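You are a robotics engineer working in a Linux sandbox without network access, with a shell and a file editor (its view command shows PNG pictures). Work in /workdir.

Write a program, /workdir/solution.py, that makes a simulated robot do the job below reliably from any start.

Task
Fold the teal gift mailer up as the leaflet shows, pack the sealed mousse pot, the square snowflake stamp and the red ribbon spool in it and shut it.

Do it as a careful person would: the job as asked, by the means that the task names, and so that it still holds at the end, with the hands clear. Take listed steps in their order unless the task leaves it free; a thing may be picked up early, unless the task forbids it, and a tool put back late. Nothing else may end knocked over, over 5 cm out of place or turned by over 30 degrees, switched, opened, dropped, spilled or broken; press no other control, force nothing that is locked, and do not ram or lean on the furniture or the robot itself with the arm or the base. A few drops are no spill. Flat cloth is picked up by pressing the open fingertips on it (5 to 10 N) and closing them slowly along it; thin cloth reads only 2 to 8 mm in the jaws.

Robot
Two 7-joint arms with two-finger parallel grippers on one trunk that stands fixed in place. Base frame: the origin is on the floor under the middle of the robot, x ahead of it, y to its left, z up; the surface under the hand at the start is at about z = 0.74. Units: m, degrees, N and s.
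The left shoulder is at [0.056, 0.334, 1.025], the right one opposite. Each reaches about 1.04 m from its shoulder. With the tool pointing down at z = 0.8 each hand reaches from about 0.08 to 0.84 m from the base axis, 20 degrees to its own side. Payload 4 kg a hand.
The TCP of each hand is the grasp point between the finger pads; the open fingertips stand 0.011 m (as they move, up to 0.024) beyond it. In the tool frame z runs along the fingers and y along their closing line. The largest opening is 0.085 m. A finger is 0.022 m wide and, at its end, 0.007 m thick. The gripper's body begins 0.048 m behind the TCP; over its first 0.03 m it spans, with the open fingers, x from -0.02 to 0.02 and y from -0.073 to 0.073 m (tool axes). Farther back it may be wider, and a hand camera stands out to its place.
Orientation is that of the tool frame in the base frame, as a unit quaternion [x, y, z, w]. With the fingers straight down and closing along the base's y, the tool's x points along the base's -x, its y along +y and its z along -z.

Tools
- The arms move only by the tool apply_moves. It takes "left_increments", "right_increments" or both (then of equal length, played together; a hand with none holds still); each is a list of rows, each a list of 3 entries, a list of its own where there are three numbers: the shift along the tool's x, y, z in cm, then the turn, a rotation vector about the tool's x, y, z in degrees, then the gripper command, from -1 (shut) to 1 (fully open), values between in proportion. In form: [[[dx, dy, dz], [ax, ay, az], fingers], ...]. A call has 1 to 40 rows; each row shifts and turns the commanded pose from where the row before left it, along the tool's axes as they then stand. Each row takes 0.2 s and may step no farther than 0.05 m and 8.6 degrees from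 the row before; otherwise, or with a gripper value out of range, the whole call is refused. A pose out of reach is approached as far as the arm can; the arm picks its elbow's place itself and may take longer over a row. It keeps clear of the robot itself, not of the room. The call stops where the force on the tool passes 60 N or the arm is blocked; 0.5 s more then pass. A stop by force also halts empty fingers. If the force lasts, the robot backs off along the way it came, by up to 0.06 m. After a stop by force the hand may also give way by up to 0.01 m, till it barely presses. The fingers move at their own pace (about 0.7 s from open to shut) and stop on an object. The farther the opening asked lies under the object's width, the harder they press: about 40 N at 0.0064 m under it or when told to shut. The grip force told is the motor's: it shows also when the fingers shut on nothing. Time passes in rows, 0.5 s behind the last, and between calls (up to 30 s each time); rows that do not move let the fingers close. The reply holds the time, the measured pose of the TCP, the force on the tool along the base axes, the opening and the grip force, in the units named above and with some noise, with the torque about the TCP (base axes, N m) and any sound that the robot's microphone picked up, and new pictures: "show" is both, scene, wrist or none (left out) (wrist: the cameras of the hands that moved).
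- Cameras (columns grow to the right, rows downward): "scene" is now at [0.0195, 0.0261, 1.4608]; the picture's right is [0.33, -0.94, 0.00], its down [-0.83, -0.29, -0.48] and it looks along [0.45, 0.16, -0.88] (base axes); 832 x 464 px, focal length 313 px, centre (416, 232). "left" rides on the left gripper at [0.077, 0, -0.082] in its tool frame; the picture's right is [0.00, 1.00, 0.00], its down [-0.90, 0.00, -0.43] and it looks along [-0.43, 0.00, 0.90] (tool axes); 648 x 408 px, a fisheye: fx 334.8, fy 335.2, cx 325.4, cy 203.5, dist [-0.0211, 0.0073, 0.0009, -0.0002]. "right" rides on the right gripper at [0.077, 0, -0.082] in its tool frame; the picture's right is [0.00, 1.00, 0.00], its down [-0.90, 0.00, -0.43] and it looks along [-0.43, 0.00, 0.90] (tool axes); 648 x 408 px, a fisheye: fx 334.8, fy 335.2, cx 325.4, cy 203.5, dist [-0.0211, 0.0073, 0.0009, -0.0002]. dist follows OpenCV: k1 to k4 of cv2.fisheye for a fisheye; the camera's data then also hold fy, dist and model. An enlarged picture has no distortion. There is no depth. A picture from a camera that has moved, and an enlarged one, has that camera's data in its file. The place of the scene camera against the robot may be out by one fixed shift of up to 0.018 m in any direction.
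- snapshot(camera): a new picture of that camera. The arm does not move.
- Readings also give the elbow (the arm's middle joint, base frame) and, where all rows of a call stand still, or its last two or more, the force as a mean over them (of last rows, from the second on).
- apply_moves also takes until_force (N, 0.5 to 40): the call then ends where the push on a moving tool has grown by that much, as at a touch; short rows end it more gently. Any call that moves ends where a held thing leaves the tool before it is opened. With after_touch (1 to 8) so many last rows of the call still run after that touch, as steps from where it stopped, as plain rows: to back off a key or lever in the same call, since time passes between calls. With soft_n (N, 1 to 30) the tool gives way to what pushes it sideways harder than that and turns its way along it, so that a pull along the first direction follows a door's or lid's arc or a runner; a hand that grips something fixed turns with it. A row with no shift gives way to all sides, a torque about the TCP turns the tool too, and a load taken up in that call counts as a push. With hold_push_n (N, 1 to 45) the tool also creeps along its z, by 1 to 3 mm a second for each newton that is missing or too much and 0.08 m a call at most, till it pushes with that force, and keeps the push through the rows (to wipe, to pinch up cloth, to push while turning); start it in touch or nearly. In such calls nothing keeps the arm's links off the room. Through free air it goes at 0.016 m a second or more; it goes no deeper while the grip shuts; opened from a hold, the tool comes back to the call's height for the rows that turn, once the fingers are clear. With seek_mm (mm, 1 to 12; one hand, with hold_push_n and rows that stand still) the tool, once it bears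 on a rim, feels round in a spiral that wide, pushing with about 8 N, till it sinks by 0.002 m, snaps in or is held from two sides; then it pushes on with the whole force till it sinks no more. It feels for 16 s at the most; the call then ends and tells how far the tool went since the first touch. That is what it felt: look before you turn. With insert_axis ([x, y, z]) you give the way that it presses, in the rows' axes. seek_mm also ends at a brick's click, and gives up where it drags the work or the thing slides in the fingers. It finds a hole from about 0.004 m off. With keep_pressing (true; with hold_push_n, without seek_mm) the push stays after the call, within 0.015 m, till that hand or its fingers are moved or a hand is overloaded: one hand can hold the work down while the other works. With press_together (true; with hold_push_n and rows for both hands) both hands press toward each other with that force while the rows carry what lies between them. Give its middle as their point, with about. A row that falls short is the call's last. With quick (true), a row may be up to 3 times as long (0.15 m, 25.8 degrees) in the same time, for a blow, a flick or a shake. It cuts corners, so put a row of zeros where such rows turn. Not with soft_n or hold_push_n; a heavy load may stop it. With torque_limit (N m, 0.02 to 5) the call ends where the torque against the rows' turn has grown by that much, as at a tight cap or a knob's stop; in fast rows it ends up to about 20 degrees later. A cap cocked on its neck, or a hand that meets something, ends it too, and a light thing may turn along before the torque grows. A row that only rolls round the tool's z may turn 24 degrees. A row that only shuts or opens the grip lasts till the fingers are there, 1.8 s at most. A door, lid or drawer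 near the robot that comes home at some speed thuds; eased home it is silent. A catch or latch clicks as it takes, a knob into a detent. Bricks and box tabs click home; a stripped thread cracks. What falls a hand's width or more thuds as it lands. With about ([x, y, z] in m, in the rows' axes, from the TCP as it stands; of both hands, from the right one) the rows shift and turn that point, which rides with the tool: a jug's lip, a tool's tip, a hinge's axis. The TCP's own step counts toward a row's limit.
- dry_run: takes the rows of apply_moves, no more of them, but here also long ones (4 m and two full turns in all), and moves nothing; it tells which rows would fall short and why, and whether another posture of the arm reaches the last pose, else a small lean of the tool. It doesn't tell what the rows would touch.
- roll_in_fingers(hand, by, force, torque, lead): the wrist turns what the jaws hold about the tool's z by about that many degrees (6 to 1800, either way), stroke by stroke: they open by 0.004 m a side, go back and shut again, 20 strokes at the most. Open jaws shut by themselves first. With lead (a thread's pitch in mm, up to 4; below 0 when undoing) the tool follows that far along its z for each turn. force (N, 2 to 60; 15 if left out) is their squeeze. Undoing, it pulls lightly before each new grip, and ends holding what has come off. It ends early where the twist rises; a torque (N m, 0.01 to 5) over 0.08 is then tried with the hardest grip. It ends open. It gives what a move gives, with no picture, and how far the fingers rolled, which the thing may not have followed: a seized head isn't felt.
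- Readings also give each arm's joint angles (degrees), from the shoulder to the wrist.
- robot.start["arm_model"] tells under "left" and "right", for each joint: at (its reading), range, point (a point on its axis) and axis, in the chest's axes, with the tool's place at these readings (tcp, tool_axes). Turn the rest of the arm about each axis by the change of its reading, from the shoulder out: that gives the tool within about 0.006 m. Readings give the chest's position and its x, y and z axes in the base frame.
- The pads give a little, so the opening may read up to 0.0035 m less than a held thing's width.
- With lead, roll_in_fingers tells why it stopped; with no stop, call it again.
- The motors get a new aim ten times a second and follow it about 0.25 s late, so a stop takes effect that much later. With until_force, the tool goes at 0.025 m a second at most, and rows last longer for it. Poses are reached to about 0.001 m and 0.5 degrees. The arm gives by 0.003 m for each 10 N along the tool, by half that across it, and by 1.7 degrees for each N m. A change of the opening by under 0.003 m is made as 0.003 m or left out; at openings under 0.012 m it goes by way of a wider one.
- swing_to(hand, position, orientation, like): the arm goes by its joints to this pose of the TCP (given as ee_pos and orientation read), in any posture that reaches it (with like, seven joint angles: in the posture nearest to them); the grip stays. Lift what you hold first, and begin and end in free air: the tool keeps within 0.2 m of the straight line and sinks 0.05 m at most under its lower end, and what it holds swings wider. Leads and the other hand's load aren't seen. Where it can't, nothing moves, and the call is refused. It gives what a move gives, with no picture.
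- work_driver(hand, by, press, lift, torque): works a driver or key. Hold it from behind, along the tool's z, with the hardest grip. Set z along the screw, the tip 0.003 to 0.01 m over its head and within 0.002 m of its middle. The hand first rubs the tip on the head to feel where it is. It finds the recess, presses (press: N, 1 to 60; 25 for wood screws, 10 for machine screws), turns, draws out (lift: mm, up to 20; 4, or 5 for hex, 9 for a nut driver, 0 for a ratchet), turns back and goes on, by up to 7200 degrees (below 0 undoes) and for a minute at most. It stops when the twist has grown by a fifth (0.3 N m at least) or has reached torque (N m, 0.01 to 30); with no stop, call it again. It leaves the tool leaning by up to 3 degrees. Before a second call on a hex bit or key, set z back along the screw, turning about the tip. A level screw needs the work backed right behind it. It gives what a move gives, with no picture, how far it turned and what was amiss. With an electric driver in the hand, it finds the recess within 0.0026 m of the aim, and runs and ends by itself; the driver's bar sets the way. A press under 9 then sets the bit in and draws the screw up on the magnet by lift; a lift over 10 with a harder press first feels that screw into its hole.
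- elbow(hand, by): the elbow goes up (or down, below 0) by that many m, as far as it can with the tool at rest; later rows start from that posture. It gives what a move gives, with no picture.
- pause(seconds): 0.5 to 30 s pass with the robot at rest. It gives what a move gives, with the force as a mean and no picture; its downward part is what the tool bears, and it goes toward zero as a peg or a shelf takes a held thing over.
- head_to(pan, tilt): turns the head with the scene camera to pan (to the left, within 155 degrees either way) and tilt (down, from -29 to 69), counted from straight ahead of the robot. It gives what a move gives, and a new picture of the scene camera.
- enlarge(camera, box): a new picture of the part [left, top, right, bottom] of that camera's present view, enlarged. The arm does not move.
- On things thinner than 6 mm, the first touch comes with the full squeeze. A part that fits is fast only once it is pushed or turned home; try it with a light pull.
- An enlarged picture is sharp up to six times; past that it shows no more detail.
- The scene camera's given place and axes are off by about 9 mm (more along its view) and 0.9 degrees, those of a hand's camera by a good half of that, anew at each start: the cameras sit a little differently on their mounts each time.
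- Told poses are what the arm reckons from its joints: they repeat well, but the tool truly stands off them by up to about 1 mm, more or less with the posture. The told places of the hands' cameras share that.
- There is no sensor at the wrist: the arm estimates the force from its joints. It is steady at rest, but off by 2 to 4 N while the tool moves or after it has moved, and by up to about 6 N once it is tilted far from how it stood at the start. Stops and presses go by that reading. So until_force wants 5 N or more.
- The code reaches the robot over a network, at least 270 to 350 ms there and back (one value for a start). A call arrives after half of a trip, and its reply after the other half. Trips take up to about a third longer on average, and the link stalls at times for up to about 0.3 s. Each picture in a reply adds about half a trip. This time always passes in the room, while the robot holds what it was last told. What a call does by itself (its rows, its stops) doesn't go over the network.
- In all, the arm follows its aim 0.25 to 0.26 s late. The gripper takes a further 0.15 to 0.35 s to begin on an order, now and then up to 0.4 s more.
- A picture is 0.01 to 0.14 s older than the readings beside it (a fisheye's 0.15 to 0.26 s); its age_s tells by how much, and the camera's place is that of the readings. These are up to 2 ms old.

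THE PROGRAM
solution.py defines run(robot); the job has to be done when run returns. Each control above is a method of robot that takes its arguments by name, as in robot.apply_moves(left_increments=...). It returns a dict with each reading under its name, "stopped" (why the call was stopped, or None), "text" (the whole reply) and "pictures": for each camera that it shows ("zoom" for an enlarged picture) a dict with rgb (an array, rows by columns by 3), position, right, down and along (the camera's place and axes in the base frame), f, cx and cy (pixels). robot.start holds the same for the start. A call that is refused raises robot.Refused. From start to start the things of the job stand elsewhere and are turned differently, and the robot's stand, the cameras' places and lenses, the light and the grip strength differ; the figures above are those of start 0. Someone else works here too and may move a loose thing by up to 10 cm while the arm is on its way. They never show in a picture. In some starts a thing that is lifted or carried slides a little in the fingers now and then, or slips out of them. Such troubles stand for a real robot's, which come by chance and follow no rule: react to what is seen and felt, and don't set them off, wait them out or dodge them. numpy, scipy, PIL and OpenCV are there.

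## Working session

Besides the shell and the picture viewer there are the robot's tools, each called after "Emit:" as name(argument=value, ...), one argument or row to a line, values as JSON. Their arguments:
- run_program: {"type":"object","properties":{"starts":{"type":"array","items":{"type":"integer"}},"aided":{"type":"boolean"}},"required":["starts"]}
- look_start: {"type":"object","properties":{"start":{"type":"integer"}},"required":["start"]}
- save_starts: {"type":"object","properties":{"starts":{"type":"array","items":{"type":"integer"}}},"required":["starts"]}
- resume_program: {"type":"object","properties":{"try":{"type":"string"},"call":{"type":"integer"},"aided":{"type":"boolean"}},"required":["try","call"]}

Start 0 reads:
t: 0.0
left_ee_pos: [0.4556, 0.2966, 1.0529]
left_orientation: [-0.001, 1.0, 0.0, 0.0]
left_force: [0.0, 0.0, 0.0]
left_wrist_torque: [0.0, 0.0, 0.0]
left_gripper_width: 0.0853
left_grip_force: 0.1
left_joint angles: [-42.2, 27.1, -71.6, 89.4, 25.9, 82.3, 148.9]
left_elbow: [0.1921, 0.462, 1.4022]
right_ee_pos: [0.5245, -0.1409, 0.9967]
right_orientation: [-0.001, 1.0, 0.001, 0.0]
right_force: [0.0, 0.0, 0.0]
right_wrist_torque: [0.0, 0.0, 0.0]
right_gripper_width: 0.0853
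right_grip_force: 0.1
right_joint angles: [-1.0, 34.0, -40.3, 77.1, 21.7, 76.7, 140.7]
right_elbow: [0.2921, -0.341, 1.376]
chest position: [0.0001, -0.0, 1.0249]
chest axes: [[1.0, 0.0004, 0.0], [-0.0004, 1.0, 0.0], [0.0, 0.0, 1.0]]
head pan, tilt: [19.1, 61.3]
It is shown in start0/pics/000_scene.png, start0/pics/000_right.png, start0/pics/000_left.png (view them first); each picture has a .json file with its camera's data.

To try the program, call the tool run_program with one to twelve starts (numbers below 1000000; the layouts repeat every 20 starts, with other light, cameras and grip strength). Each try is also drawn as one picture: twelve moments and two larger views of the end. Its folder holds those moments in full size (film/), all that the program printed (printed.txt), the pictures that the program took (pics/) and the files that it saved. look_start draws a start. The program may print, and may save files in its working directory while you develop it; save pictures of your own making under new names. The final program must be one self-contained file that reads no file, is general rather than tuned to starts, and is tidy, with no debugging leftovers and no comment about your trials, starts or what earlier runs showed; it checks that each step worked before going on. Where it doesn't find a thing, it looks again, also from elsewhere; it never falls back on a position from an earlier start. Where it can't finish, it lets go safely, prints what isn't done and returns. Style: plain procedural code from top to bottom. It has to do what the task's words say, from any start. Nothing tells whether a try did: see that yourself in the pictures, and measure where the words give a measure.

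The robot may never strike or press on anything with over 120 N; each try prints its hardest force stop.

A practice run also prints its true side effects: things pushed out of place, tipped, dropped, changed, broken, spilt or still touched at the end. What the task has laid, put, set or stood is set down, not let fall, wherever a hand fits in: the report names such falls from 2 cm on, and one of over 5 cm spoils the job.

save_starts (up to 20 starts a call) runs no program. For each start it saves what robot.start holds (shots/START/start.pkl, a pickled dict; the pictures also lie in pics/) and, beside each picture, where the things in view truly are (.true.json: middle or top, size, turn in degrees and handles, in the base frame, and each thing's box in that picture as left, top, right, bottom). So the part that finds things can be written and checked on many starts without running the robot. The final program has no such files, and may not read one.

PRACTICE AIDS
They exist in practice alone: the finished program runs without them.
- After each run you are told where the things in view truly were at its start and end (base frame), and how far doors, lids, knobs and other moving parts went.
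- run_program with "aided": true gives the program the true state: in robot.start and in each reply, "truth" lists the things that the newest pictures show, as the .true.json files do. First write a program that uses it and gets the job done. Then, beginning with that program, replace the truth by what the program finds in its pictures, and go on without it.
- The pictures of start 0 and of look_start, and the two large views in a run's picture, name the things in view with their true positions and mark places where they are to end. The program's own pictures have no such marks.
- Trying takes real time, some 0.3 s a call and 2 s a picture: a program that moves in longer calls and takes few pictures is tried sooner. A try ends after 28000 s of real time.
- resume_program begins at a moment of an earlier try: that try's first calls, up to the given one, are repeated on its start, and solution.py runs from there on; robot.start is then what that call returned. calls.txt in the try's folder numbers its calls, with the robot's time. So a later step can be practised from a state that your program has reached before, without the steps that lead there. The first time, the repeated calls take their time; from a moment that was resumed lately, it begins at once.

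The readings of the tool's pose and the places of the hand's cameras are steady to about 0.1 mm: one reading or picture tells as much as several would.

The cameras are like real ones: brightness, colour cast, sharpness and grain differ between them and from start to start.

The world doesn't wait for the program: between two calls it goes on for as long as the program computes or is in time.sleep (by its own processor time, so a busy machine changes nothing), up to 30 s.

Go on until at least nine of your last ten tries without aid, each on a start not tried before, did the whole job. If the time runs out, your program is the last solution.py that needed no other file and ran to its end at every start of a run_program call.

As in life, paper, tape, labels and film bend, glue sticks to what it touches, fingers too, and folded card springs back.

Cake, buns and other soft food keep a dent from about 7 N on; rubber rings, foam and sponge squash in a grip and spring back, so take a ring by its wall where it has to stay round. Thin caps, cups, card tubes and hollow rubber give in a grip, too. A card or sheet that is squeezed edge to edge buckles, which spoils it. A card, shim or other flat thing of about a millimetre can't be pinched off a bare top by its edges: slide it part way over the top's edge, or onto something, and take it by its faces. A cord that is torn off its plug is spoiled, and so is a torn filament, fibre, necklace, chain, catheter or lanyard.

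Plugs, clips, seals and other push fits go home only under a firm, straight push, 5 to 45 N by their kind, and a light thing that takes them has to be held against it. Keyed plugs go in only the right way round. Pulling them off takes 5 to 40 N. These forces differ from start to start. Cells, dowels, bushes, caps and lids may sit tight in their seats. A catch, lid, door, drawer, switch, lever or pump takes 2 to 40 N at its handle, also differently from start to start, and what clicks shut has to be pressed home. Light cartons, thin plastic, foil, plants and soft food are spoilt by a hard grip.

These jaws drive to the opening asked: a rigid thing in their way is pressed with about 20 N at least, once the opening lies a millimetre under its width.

View /workdir/start0/pics/000_scene.png

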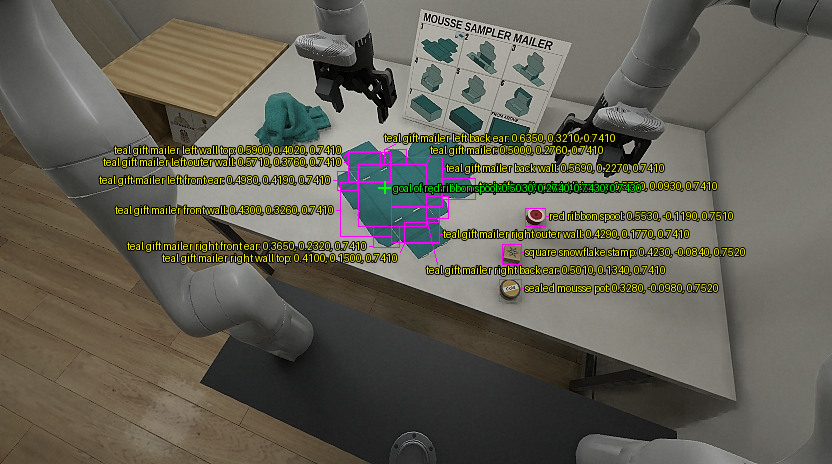

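View /workdir/start0/pics/000_right.png

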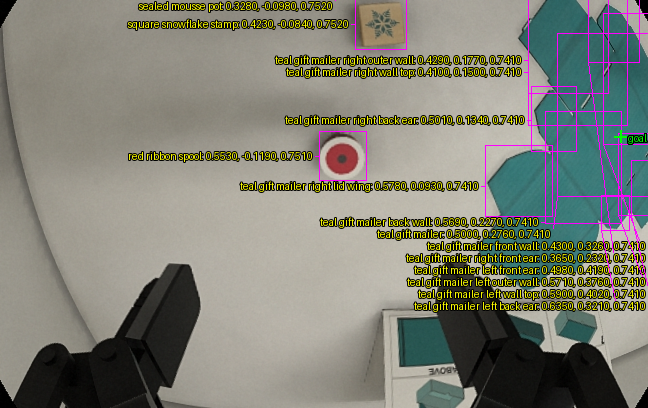

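View /workdir/start0/pics/000_left.png

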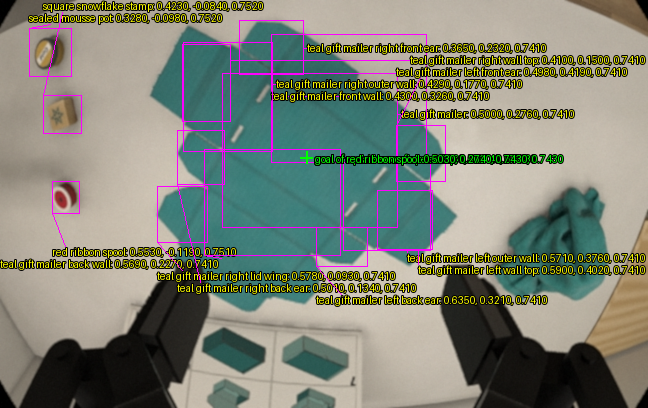

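```bash
cd /workdir; ls -laR . | head -50; for f in start0/pics/*.json; do echo $f; cat $f; echo; done; nproc; free -g; python3 -c "import cv2, numpy, scipy; print(cv2.__version__, numpy.__version__, scipy.__version__)"
```

```text
.:
total 16
drwxr-xr-x  4 agent agent 4096 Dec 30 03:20 .
drwxr-xr-x 22 root  root  4096 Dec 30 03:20 ..
drwxr-xr-x  2 agent agent 4096 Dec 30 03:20 pics
drwxr-xr-x  3 agent agent 4096 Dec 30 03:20 start0

./pics:
total 8
drwxr-xr-x 2 agent agent 4096 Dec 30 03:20 .
drwxr-xr-x 4 agent agent 4096 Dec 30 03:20 ..

./start0:
total 12
drwxr-xr-x 3 agent agent 4096 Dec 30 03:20 .
drwxr-xr-x 4 agent agent 4096 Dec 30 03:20 ..
drwxr-xr-x 2 agent agent 4096 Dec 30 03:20 pics

./start0/pics:
total 1264
drwxr-xr-x 2 agent agent   4096 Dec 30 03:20 .
drwxr-xr-x 3 agent agent   4096 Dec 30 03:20 ..
-rw-r--r-- 1 agent agent    271 Jan  1  1970 000_left.json
-rw-r--r-- 1 agent agent 350140 Jan  1  1970 000_left.png
-rw-r--r-- 1 agent agent    272 Jan  1  1970 000_right.json
-rw-r--r-- 1 agent agent 364415 Jan  1  1970 000_right.png
-rw-r--r-- 1 agent agent    195 Jan  1  1970 000_scene.json
-rw-r--r-- 1 agent agent 556173 Jan  1  1970 000_scene.png
start0/pics/000_left.json
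{"position": [0.378, 0.2965, 1.1351], "right": [-0.0008, 1.0, 0.0006], "down": [0.9034, 0.0005, 0.4287], "along": [0.4287, 0.0009, -0.9034], "f": 334.8, "cx": 325.4, "cy": 203.5, "fy": 335.2, "dist": [-0.0211, 0.0073, 0.0009, -0.0002], "model": "fisheye", "age_s": 0.231}
start0/pics/000_right.json
{"position": [0.4472, -0.141, 1.0784], "right": [-0.0015, 1.0, 0.0023], "down": [0.9035, 0.0004, 0.4287], "along": [0.4287, 0.0028, -0.9035], "f": 334.8, "cx": 325.4, "cy": 203.5, "fy": 335.2, "dist": [-0.0211, 0.0073, 0.0009, -0.0002], "model": "fisheye", "age_s": 0.177}
start0/pics/000_scene.json
{"position": [0.0195, 0.0261, 1.4608], "right": [0.3271, -0.945, 0.0], "down": [-0.8292, -0.287, -0.4796], "along": [0.4532, 0.1569, -0.8775], "f": 312.7, "cx": 416.0, "cy": 232.0, "age_s": 0.12}
2
               total        used        free      shared  buff/cache   available
Mem:               3           0           3           0           0           3
Swap:              0           0           0
4.12.0 2.3.5 1.16.1
```

Emit:
save_starts(
  starts=[0,1,2,3,4,5,6,7,8,9,10,11,12,13,14,15,16,17,18,19],
)

```text
shots/0: start.pkl, pics/000_scene.true.json, pics/000_right.true.json, pics/000_left.true.json
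shots/1: start.pkl, pics/000_scene.true.json, pics/000_right.true.json, pics/000_left.true.json
shots/2: start.pkl, pics/000_scene.true.json, pics/000_right.true.json, pics/000_left.true.json
shots/3: start.pkl, pics/000_scene.true.json, pics/000_right.true.json, pics/000_left.true.json
shots/4: start.pkl, pics/000_scene.true.json, pics/000_right.true.json, pics/000_left.true.json
shots/5: start.pkl, pics/000_scene.true.json, pics/000_right.true.json, pics/000_left.true.json
shots/6: start.pkl, pics/000_scene.true.json, pics/000_right.true.json, pics/000_left.true.json
shots/7: start.pkl, pics/000_scene.true.json, pics/000_right.true.json, pics/000_left.true.json
shots/8: start.pkl, pics/000_scene.true.json, pics/000_right.true.json, pics/000_left.true.json
shots/9: start.pkl, pics/000_scene.true.json, pics/000_right.true.json, pics/000_left.true.json
shots/10: start.pkl, pics/000_scene.true.json, pics/000_right.true.json, pics/000_left.true.json
shots/11: start.pkl, pics/000_scene.true.json, pics/000_right.true.json, pics/000_left.true.json
shots/12: start.pkl, pics/000_scene.true.json, pics/000_right.true.json, pics/000_left.true.json
shots/13: start.pkl, pics/000_scene.true.json, pics/000_right.true.json, pics/000_left.true.json
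shots/14: start.pkl, pics/000_scene.true.json, pics/000_right.true.json, pics/000_left.true.json
shots/15: start.pkl, pics/000_scene.true.json, pics/000_right.true.json, pics/000_left.true.json
shots/16: start.pkl, pics/000_scene.true.json, pics/000_right.true.json, pics/000_left.true.json
shots/17: start.pkl, pics/000_scene.true.json, pics/000_right.true.json, pics/000_left.true.json
shots/18: start.pkl, pics/000_scene.true.json, pics/000_right.true.json, pics/000_left.true.json
shots/19: start.pkl, pics/000_scene.true.json, pics/000_right.true.json, pics/000_left.true.json
```

```bash
cd /workdir; ls -la shots/0 shots/0/pics; python3 -c "
import json
for c in ['scene','left']:
    d=json.load(open(f'shots/0/pics/000_{c}.true.json'))
    print(type(d))
    for t in (d if isinstance(d,list) else d.items()): print(t)
    print()
"
python3 -c "
import pickle
d=pickle.load(open('shots/0/start.pkl','rb'))
for k,v in d.items():
    if k!='pictures': print(k, ':', v)
print({c:{k:(v if k!='rgb' else v.shape) for k,v in p.items()} for c,p in d['pictures'].items()})
"
```

```text
shots/0:
total 2700
drwxr-xr-x  3 agent agent    4096 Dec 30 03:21 .
drwxr-xr-x 22 agent agent    4096 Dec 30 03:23 ..
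drwxr-xr-x  2 agent agent    4096 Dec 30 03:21 pics
-rw-r--r--  1 agent agent 2749396 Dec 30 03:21 start.pkl

shots/0/pics:
total 1212
drwxr-xr-x 2 agent agent   4096 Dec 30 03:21 .
drwxr-xr-x 3 agent agent   4096 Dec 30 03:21 ..
-rw-r--r-- 1 agent agent    271 Jan  1  1970 000_left.json
-rw-r--r-- 1 agent agent 323492 Jan  1  1970 000_left.png
-rw-r--r-- 1 agent agent   3454 Jan  1  1970 000_left.true.json
-rw-r--r-- 1 agent agent    272 Jan  1  1970 000_right.json
-rw-r--r-- 1 agent agent 344198 Jan  1  1970 000_right.png
-rw-r--r-- 1 agent agent   3459 Jan  1  1970 000_right.true.json
-rw-r--r-- 1 agent agent    195 Jan  1  1970 000_scene.json
-rw-r--r-- 1 agent agent 535278 Jan  1  1970 000_scene.png
-rw-r--r-- 1 agent agent   3469 Jan  1  1970 000_scene.true.json
<class 'dict'>
('time_s', 0.0)
('things', [{'name': 'teal gift mailer', 'centre': [0.5, 0.276, 0.741], 'size': [0.186, 0.113, 0.003], 'yaw': -126.0, 'tilt': 0, 'foot_top_z': [0.74, 0.743], 'box': [358, 164, 426, 226]}, {'name': 'sealed mousse pot', 'centre': [0.328, -0.098, 0.752], 'size': [0.046, 0.046, 0.025], 'yaw': -55.0, 'tilt': 0, 'foot_top_z': [0.74, 0.765], 'box': [499, 279, 521, 301]}, {'name': 'teal gift mailer inside', 'top': [0.503, 0.274, 0.743], 'size': [0.142, 0.086], 'yaw': -126.0}, {'name': 'square snowflake stamp', 'centre': [0.423, -0.084, 0.752], 'size': [0.04, 0.04, 0.024], 'yaw': -82.0, 'tilt': 0, 'foot_top_z': [0.74, 0.764], 'box': [502, 244, 521, 264]}, {'name': 'red ribbon spool', 'centre': [0.553, -0.119, 0.751], 'size': [0.044, 0.044, 0.023], 'yaw': -76.0, 'tilt': 0, 'foot_top_z': [0.74, 0.763], 'box': [525, 208, 545, 226]}, {'name': 'teal gift mailer front wall', 'centre': [0.43, 0.326, 0.741], 'moves': 'turns', 'axis': [0.58, 0.81, 0.0], 'pivot': [0.454, 0.309, 0.741], 'now': 0.0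, 'shut_open': [90.0, 0.0], 'box': [340, 182, 391, 236]}, {'name': 'teal gift mailer right front ear', 'centre': [0.365, 0.232, 0.741], 'handles': [[0.356, 0.214, 0.741]], 'moves': 'turns', 'axis': [-0.81, 0.58, 0.0], 'pivot': [0.377, 0.253, 0.741], 'now': -0.0, 'shut_open': [90.0, 0.0], 'box': [373, 226, 399, 247]}, {'name': 'teal gift mailer right outer wall', 'centre': [0.429, 0.177, 0.741], 'moves': 'turns', 'axis': [-0.81, 0.58, 0.0], 'pivot': [0.446, 0.2, 0.741], 'now': -0.0, 'shut_open': [90.0, 0.0], 'box': [391, 207, 439, 242]}, {'name': 'teal gift mailer left front ear', 'centre': [0.498, 0.419, 0.741], 'handles': [[0.513, 0.432, 0.741]], 'moves': 'turns', 'axis': [0.81, -0.58, 0.0], 'pivot': [0.482, 0.4, 0.741], 'now': -0.0, 'shut_open': [90.0, 0.0], 'box': [337, 171, 357, 190]}, {'name': 'teal gift mailer back wall', 'centre': [0.569, 0.227, 0.741], 'moves': 'turns', 'axis': [-0.58, -0.81, 0.0], 'pivot': [0.546, 0.243, 0.741], 'now': -0.0, 'shut_open': [90.0, 0.0], 'box': [391, 157, 442, 206]}, {'name': 'teal gift mailer left outer wall', 'centre': [0.571, 0.376, 0.741], 'moves': 'turns', 'axis': [0.81, -0.58, 0.0], 'pivot': [0.554, 0.352, 0.741], 'now': -0.0, 'shut_open': [90.0, 0.0], 'box': [348, 152, 390, 181]}, {'name': 'teal gift mailer right wall top', 'centre': [0.41, 0.15, 0.741], 'moves': 'turns', 'axis': [-0.81, 0.58, 0.0], 'pivot': [0.412, 0.153, 0.741], 'now': 0.0, 'shut_open': [90.0, 0.0], 'box': [404, 222, 439, 243]}, {'name': 'teal gift mailer right lid wing', 'centre': [0.578, 0.093, 0.741], 'handles': [[0.576, 0.07, 0.741]], 'moves': 'turns', 'axis': [-0.81, 0.58, 0.0], 'pivot': [0.589, 0.112, 0.741], 'now': 0.0, 'shut_open': [90.0, 0.0], 'box': [441, 178, 475, 199]}, {'name': 'teal gift mailer right back ear', 'centre': [0.501, 0.134, 0.741],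 'handles': [[0.487, 0.12, 0.741]], 'moves': 'turns', 'axis': [-0.81, 0.58, 0.0], 'pivot': [0.518, 0.153, 0.741], 'now': 0.0, 'shut_open': [90.0, 0.0], 'box': [426, 196, 448, 218]}, {'name': 'teal gift mailer left wall top', 'centre': [0.59, 0.402, 0.741], 'moves': 'turns', 'axis': [0.81, -0.58, 0.0], 'pivot': [0.588, 0.399, 0.741], 'now': 0.0, 'shut_open': [90.0, 0.0], 'box': [348, 151, 380, 167]}, {'name': 'teal gift mailer left back ear', 'centre': [0.635, 0.321, 0.741], 'handles': [[0.643, 0.339, 0.741]], 'moves': 'turns', 'axis': [0.81, -0.58, 0.0], 'pivot': [0.622, 0.299, 0.741], 'now': 0.0, 'shut_open': [90.0, 0.0], 'box': [384, 149, 406, 164]}])

<class 'dict'>
('time_s', 0.0)
('things', [{'name': 'teal gift mailer', 'centre': [0.5, 0.276, 0.741], 'size': [0.186, 0.113, 0.003], 'yaw': -126.0, 'tilt': 0, 'foot_top_z': [0.74, 0.743], 'box': [222, 73, 397, 227]}, {'name': 'sealed mousse pot', 'centre': [0.328, -0.098, 0.752], 'size': [0.046, 0.046, 0.025], 'yaw': -55.0, 'tilt': 0, 'foot_top_z': [0.74, 0.765], 'box': [29, 28, 71, 76]}, {'name': 'teal gift mailer inside', 'top': [0.503, 0.274, 0.743], 'size': [0.142, 0.086], 'yaw': -126.0}, {'name': 'square snowflake stamp', 'centre': [0.423, -0.084, 0.752], 'size': [0.04, 0.04, 0.024], 'yaw': -82.0, 'tilt': 0, 'foot_top_z': [0.74, 0.764], 'box': [43, 95, 81, 133]}, {'name': 'red ribbon spool', 'centre': [0.553, -0.119, 0.751], 'size': [0.044, 0.044, 0.023], 'yaw': -76.0, 'tilt': 0, 'foot_top_z': [0.74, 0.763], 'box': [52, 181, 79, 213]}, {'name': 'teal gift mailer front wall', 'centre': [0.43, 0.326, 0.741], 'moves': 'turns', 'axis': [0.58, 0.81, 0.0], 'pivot': [0.454, 0.309, 0.741], 'now': 0.0, 'shut_open': [90.0, 0.0], 'box': [271, 34, 426, 162]}, {'name': 'teal gift mailer right front ear', 'centre': [0.365, 0.232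, 0.741], 'handles': [[0.356, 0.214, 0.741]], 'moves': 'turns', 'axis': [-0.81, 0.58, 0.0], 'pivot': [0.377, 0.253, 0.741], 'now': -0.0, 'shut_open': [90.0, 0.0], 'box': [239, 20, 303, 74]}, {'name': 'teal gift mailer right outer wall', 'centre': [0.429, 0.177, 0.741], 'moves': 'turns', 'axis': [-0.81, 0.58, 0.0], 'pivot': [0.446, 0.2, 0.741], 'now': -0.0, 'shut_open': [90.0, 0.0], 'box': [183, 42, 272, 151]}, {'name': 'teal gift mailer left front ear', 'centre': [0.498, 0.419, 0.741], 'handles': [[0.513, 0.432, 0.741]], 'moves': 'turns', 'axis': [0.81, -0.58, 0.0], 'pivot': [0.482, 0.4, 0.741], 'now': -0.0, 'shut_open': [90.0, 0.0], 'box': [396, 125, 445, 181]}, {'name': 'teal gift mailer back wall', 'centre': [0.569, 0.227, 0.741], 'moves': 'turns', 'axis': [-0.58, -0.81, 0.0], 'pivot': [0.546, 0.243, 0.741], 'now': -0.0, 'shut_open': [90.0, 0.0], 'box': [204, 149, 340, 255]}, {'name': 'teal gift mailer left outer wall', 'centre': [0.571, 0.376, 0.741], 'moves': 'turns', 'axis': [0.81, -0.58, 0.0], 'pivot': [0.554, 0.352, 0.741], 'now': -0.0, 'shut_open': [90.0, 0.0], 'box': [343, 162, 430, 250]}, {'name': 'teal gift mailer right wall top', 'centre': [0.41, 0.15, 0.741], 'moves': 'turns', 'axis': [-0.81, 0.58, 0.0], 'pivot': [0.412, 0.153, 0.741], 'now': 0.0, 'shut_open': [90.0, 0.0], 'box': [182, 44, 230, 121]}, {'name': 'teal gift mailer right lid wing', 'centre': [0.578, 0.093, 0.741], 'handles': [[0.576, 0.07, 0.741]], 'moves': 'turns', 'axis': [-0.81, 0.58, 0.0], 'pivot': [0.589, 0.112, 0.741], 'now': 0.0, 'shut_open': [90.0, 0.0], 'box': [157, 186, 207, 242]}, {'name': 'teal gift mailer right back ear', 'centre': [0.501, 0.134, 0.741], 'handles': [[0.487, 0.12, 0.741]], 'moves': 'turns', 'axis': [-0.81, 0.58, 0.0], 'pivot': [0.518, 0.153, 0.741], 'now': 0.0, 'shut_open':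 [90.0, 0.0], 'box': [177, 130, 224, 184]}, {'name': 'teal gift mailer left wall top', 'centre': [0.59, 0.402, 0.741], 'moves': 'turns', 'axis': [0.81, -0.58, 0.0], 'pivot': [0.588, 0.399, 0.741], 'now': 0.0, 'shut_open': [90.0, 0.0], 'box': [377, 190, 432, 249]}, {'name': 'teal gift mailer left back ear', 'centre': [0.635, 0.321, 0.741], 'handles': [[0.643, 0.339, 0.741]], 'moves': 'turns', 'axis': [0.81, -0.58, 0.0], 'pivot': [0.622, 0.299, 0.741], 'now': 0.0, 'shut_open': [90.0, 0.0], 'box': [316, 227, 367, 266]}])

stopped : None
text : t: 0.0
left_ee_pos: [0.4556, 0.2966, 1.0529]
left_orientation: [-0.001, 1.0, 0.0, 0.0]
left_force: [0.0, 0.0, 0.0]
left_wrist_torque: [0.0, 0.0, 0.0]
left_gripper_width: 0.0853
left_grip_force: 0.1
left_joint angles: [-42.2, 27.1, -71.6, 89.4, 25.9, 82.3, 148.9]
left_elbow: [0.1921, 0.462, 1.4022]
right_ee_pos: [0.5245, -0.1409, 0.9967]
right_orientation: [-0.001, 1.0, 0.001, 0.0]
right_force: [0.0, 0.0, 0.0]
right_wrist_torque: [0.0, 0.0, 0.0]
right_gripper_width: 0.0853
right_grip_force: 0.1
right_joint angles: [-1.0, 34.0, -40.3, 77.1, 21.7, 76.7, 140.7]
right_elbow: [0.2921, -0.341, 1.376]
chest position: [0.0001, -0.0, 1.0249]
chest axes: [[1.0, 0.0004, 0.0], [-0.0004, 1.0, 0.0], [0.0, 0.0, 1.0]]
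head pan, tilt: [19.1, 61.3]
t : 0.0
left_ee_pos : [0.4556, 0.2966, 1.0529]
left_orientation : [-0.001, 1.0, 0.0, 0.0]
left_force : [0.0, 0.0, 0.0]
left_wrist_torque : [0.0, 0.0, 0.0]
left_gripper_width : 0.0853
left_grip_force : 0.1
left_joint angles : [-42.2, 27.1, -71.6, 89.4, 25.9, 82.3, 148.9]
left_elbow : [0.1921, 0.462, 1.4022]
right_ee_pos : [0.5245, -0.1409, 0.9967]
right_orientation : [-0.001, 1.0, 0.001, 0.0]
right_force : [0.0, 0.0, 0.0]
right_wrist_torque : [0.0, 0.0, 0.0]
right_gripper_width : 0.0853
right_grip_force : 0.1
right_joint angles : [-1.0, 34.0, -40.3, 77.1, 21.7, 76.7, 140.7]
right_elbow : [0.2921, -0.341, 1.376]
chest position : [0.0001, -0.0, 1.0249]
chest axes : [[1.0, 0.0004, 0.0], [-0.0004, 1.0, 0.0], [0.0, 0.0, 1.0]]
head pan, tilt : [19.1, 61.3]
arm_model : {'left': {'at': [-42.17, 27.13, -71.59, 89.42, 25.91, 82.26, 148.87], 'range': [[-175.0, 175.0], [-126.0, 126.0], [-175.0, 175.0], [2.0, 145.0], [-175.0, 175.0], [-117.0, 117.0], [-175.0, 175.0]], 'point': [[0.06, 0.33, -0.1284], [0.0564, 0.334, 0.0], [0.1232, 0.4031, 0.1872], [0.1917, 0.4624, 0.3772], [0.3659, 0.3507, 0.3518], [0.4557, 0.2964, 0.3375], [0.4556, 0.2963, 0.1701]], 'axis': [[0.0, 0.0, -1.0], [-0.6713, 0.7412, 0.0], [0.338, 0.3062, 0.89], [0.4138, 0.801, -0.4327], [0.8486, -0.5114, -0.1351], [0.5162, 0.8565, 0.0002], [-0.0002, 0.0004, -1.0]], 'slides': [False, False, False, False, False, False, False], 'tcp': [0.4556, 0.2964, 0.028], 'tool_axes': [[-1.0, -0.0009, 0.0002], [-0.0009, 1.0, 0.0004], [-0.0002, 0.0004, -1.0]]}, 'right': {'at': [-1.01, 33.99, -40.3, 77.05, 21.69, 76.66, 140.75], 'range': [[-175.0, 175.0], [-126.0, 126.0], [-175.0, 175.0], [2.0, 145.0], [-175.0, 175.0], [-117.0, 117.0], [-175.0, 175.0]], 'point': [[0.06, -0.33, -0.1284], [0.0599, -0.3354, 0.0], [0.1774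, -0.3438, 0.1744], [0.2916, -0.341, 0.3512], [0.4452, -0.2074, 0.3056], [0.5248, -0.1419, 0.2813], [0.5246, -0.1413, 0.1138]], 'axis': [[0.0, 0.0, 1.0], [0.0176, 0.9998, 0.0], [-0.559, 0.0098, -0.8291], [-0.5228, 0.7719, 0.3616], [-0.7525, -0.6173, 0.2297], [-0.6338, 0.7735, 0.002], [0.0004, -0.0023, 1.0]], 'slides': [False, False, False, False, False, False, False], 'tcp': [0.5245, -0.141, -0.0282], 'tool_axes': [[-1.0, -0.0015, 0.0004], [-0.0015, 1.0, 0.0023], [-0.0004, 0.0023, -1.0]]}}
{'scene': {'position': array([0.0195, 0.0261, 1.4608]), 'right': array([ 0.3271, -0.945 ,  0.    ]), 'down': array([-0.8292, -0.287 , -0.4796]), 'along': array([ 0.4532,  0.1569, -0.8775]), 'f': 312.7, 'cx': 416.0, 'cy': 232.0, 'age_s': 0.12, 'rgb': (464, 832, 3)}, 'right': {'position': array([ 0.4472, -0.141 ,  1.0784]), 'right': array([-0.0015,  1.    ,  0.0023]), 'down': array([9.035e-01, 4.000e-04, 4.287e-01]), 'along': array([ 0.4287,  0.0028, -0.9035]), 'f': 334.8, 'cx': 325.4, 'cy': 203.5, 'fy': 335.2, 'dist': array([-0.0211,  0.0073,  0.0009, -0.0002]), 'model': 'fisheye', 'age_s': 0.177, 'rgb': (408, 648, 3)}, 'left': {'position': array([0.378 , 0.2965, 1.1351]), 'right': array([-8.e-04,  1.e+00,  6.e-04]), 'down': array([9.034e-01, 5.000e-04, 4.287e-01]), 'along': array([ 4.287e-01,  9.000e-04, -9.034e-01]), 'f': 334.8, 'cx': 325.4, 'cy': 203.5, 'fy': 335.2, 'dist': array([-0.0211,  0.0073,  0.0009, -0.0002]), 'model': 'fisheye', 'age_s': 0.231, 'rgb': (408, 648, 3)}}
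```

```bash
cd /workdir; python3 -c "
from PIL import Image, ImageDraw
for k in range(2):
    W=Image.new('RGB',(832*2,464*5))
    for i in range(10):
        s=k*10+i
        im=Image.open(f'shots/{s}/pics/000_scene.png').convert('RGB')
        ImageDraw.Draw(im).text((5,5),str(s),fill=(255,255,0))
        W.paste(im,((i%2)*832,(i//2)*464))
    W.save(f'/tmp/sheet{k}.png')
"
```

```text
(no output)
```

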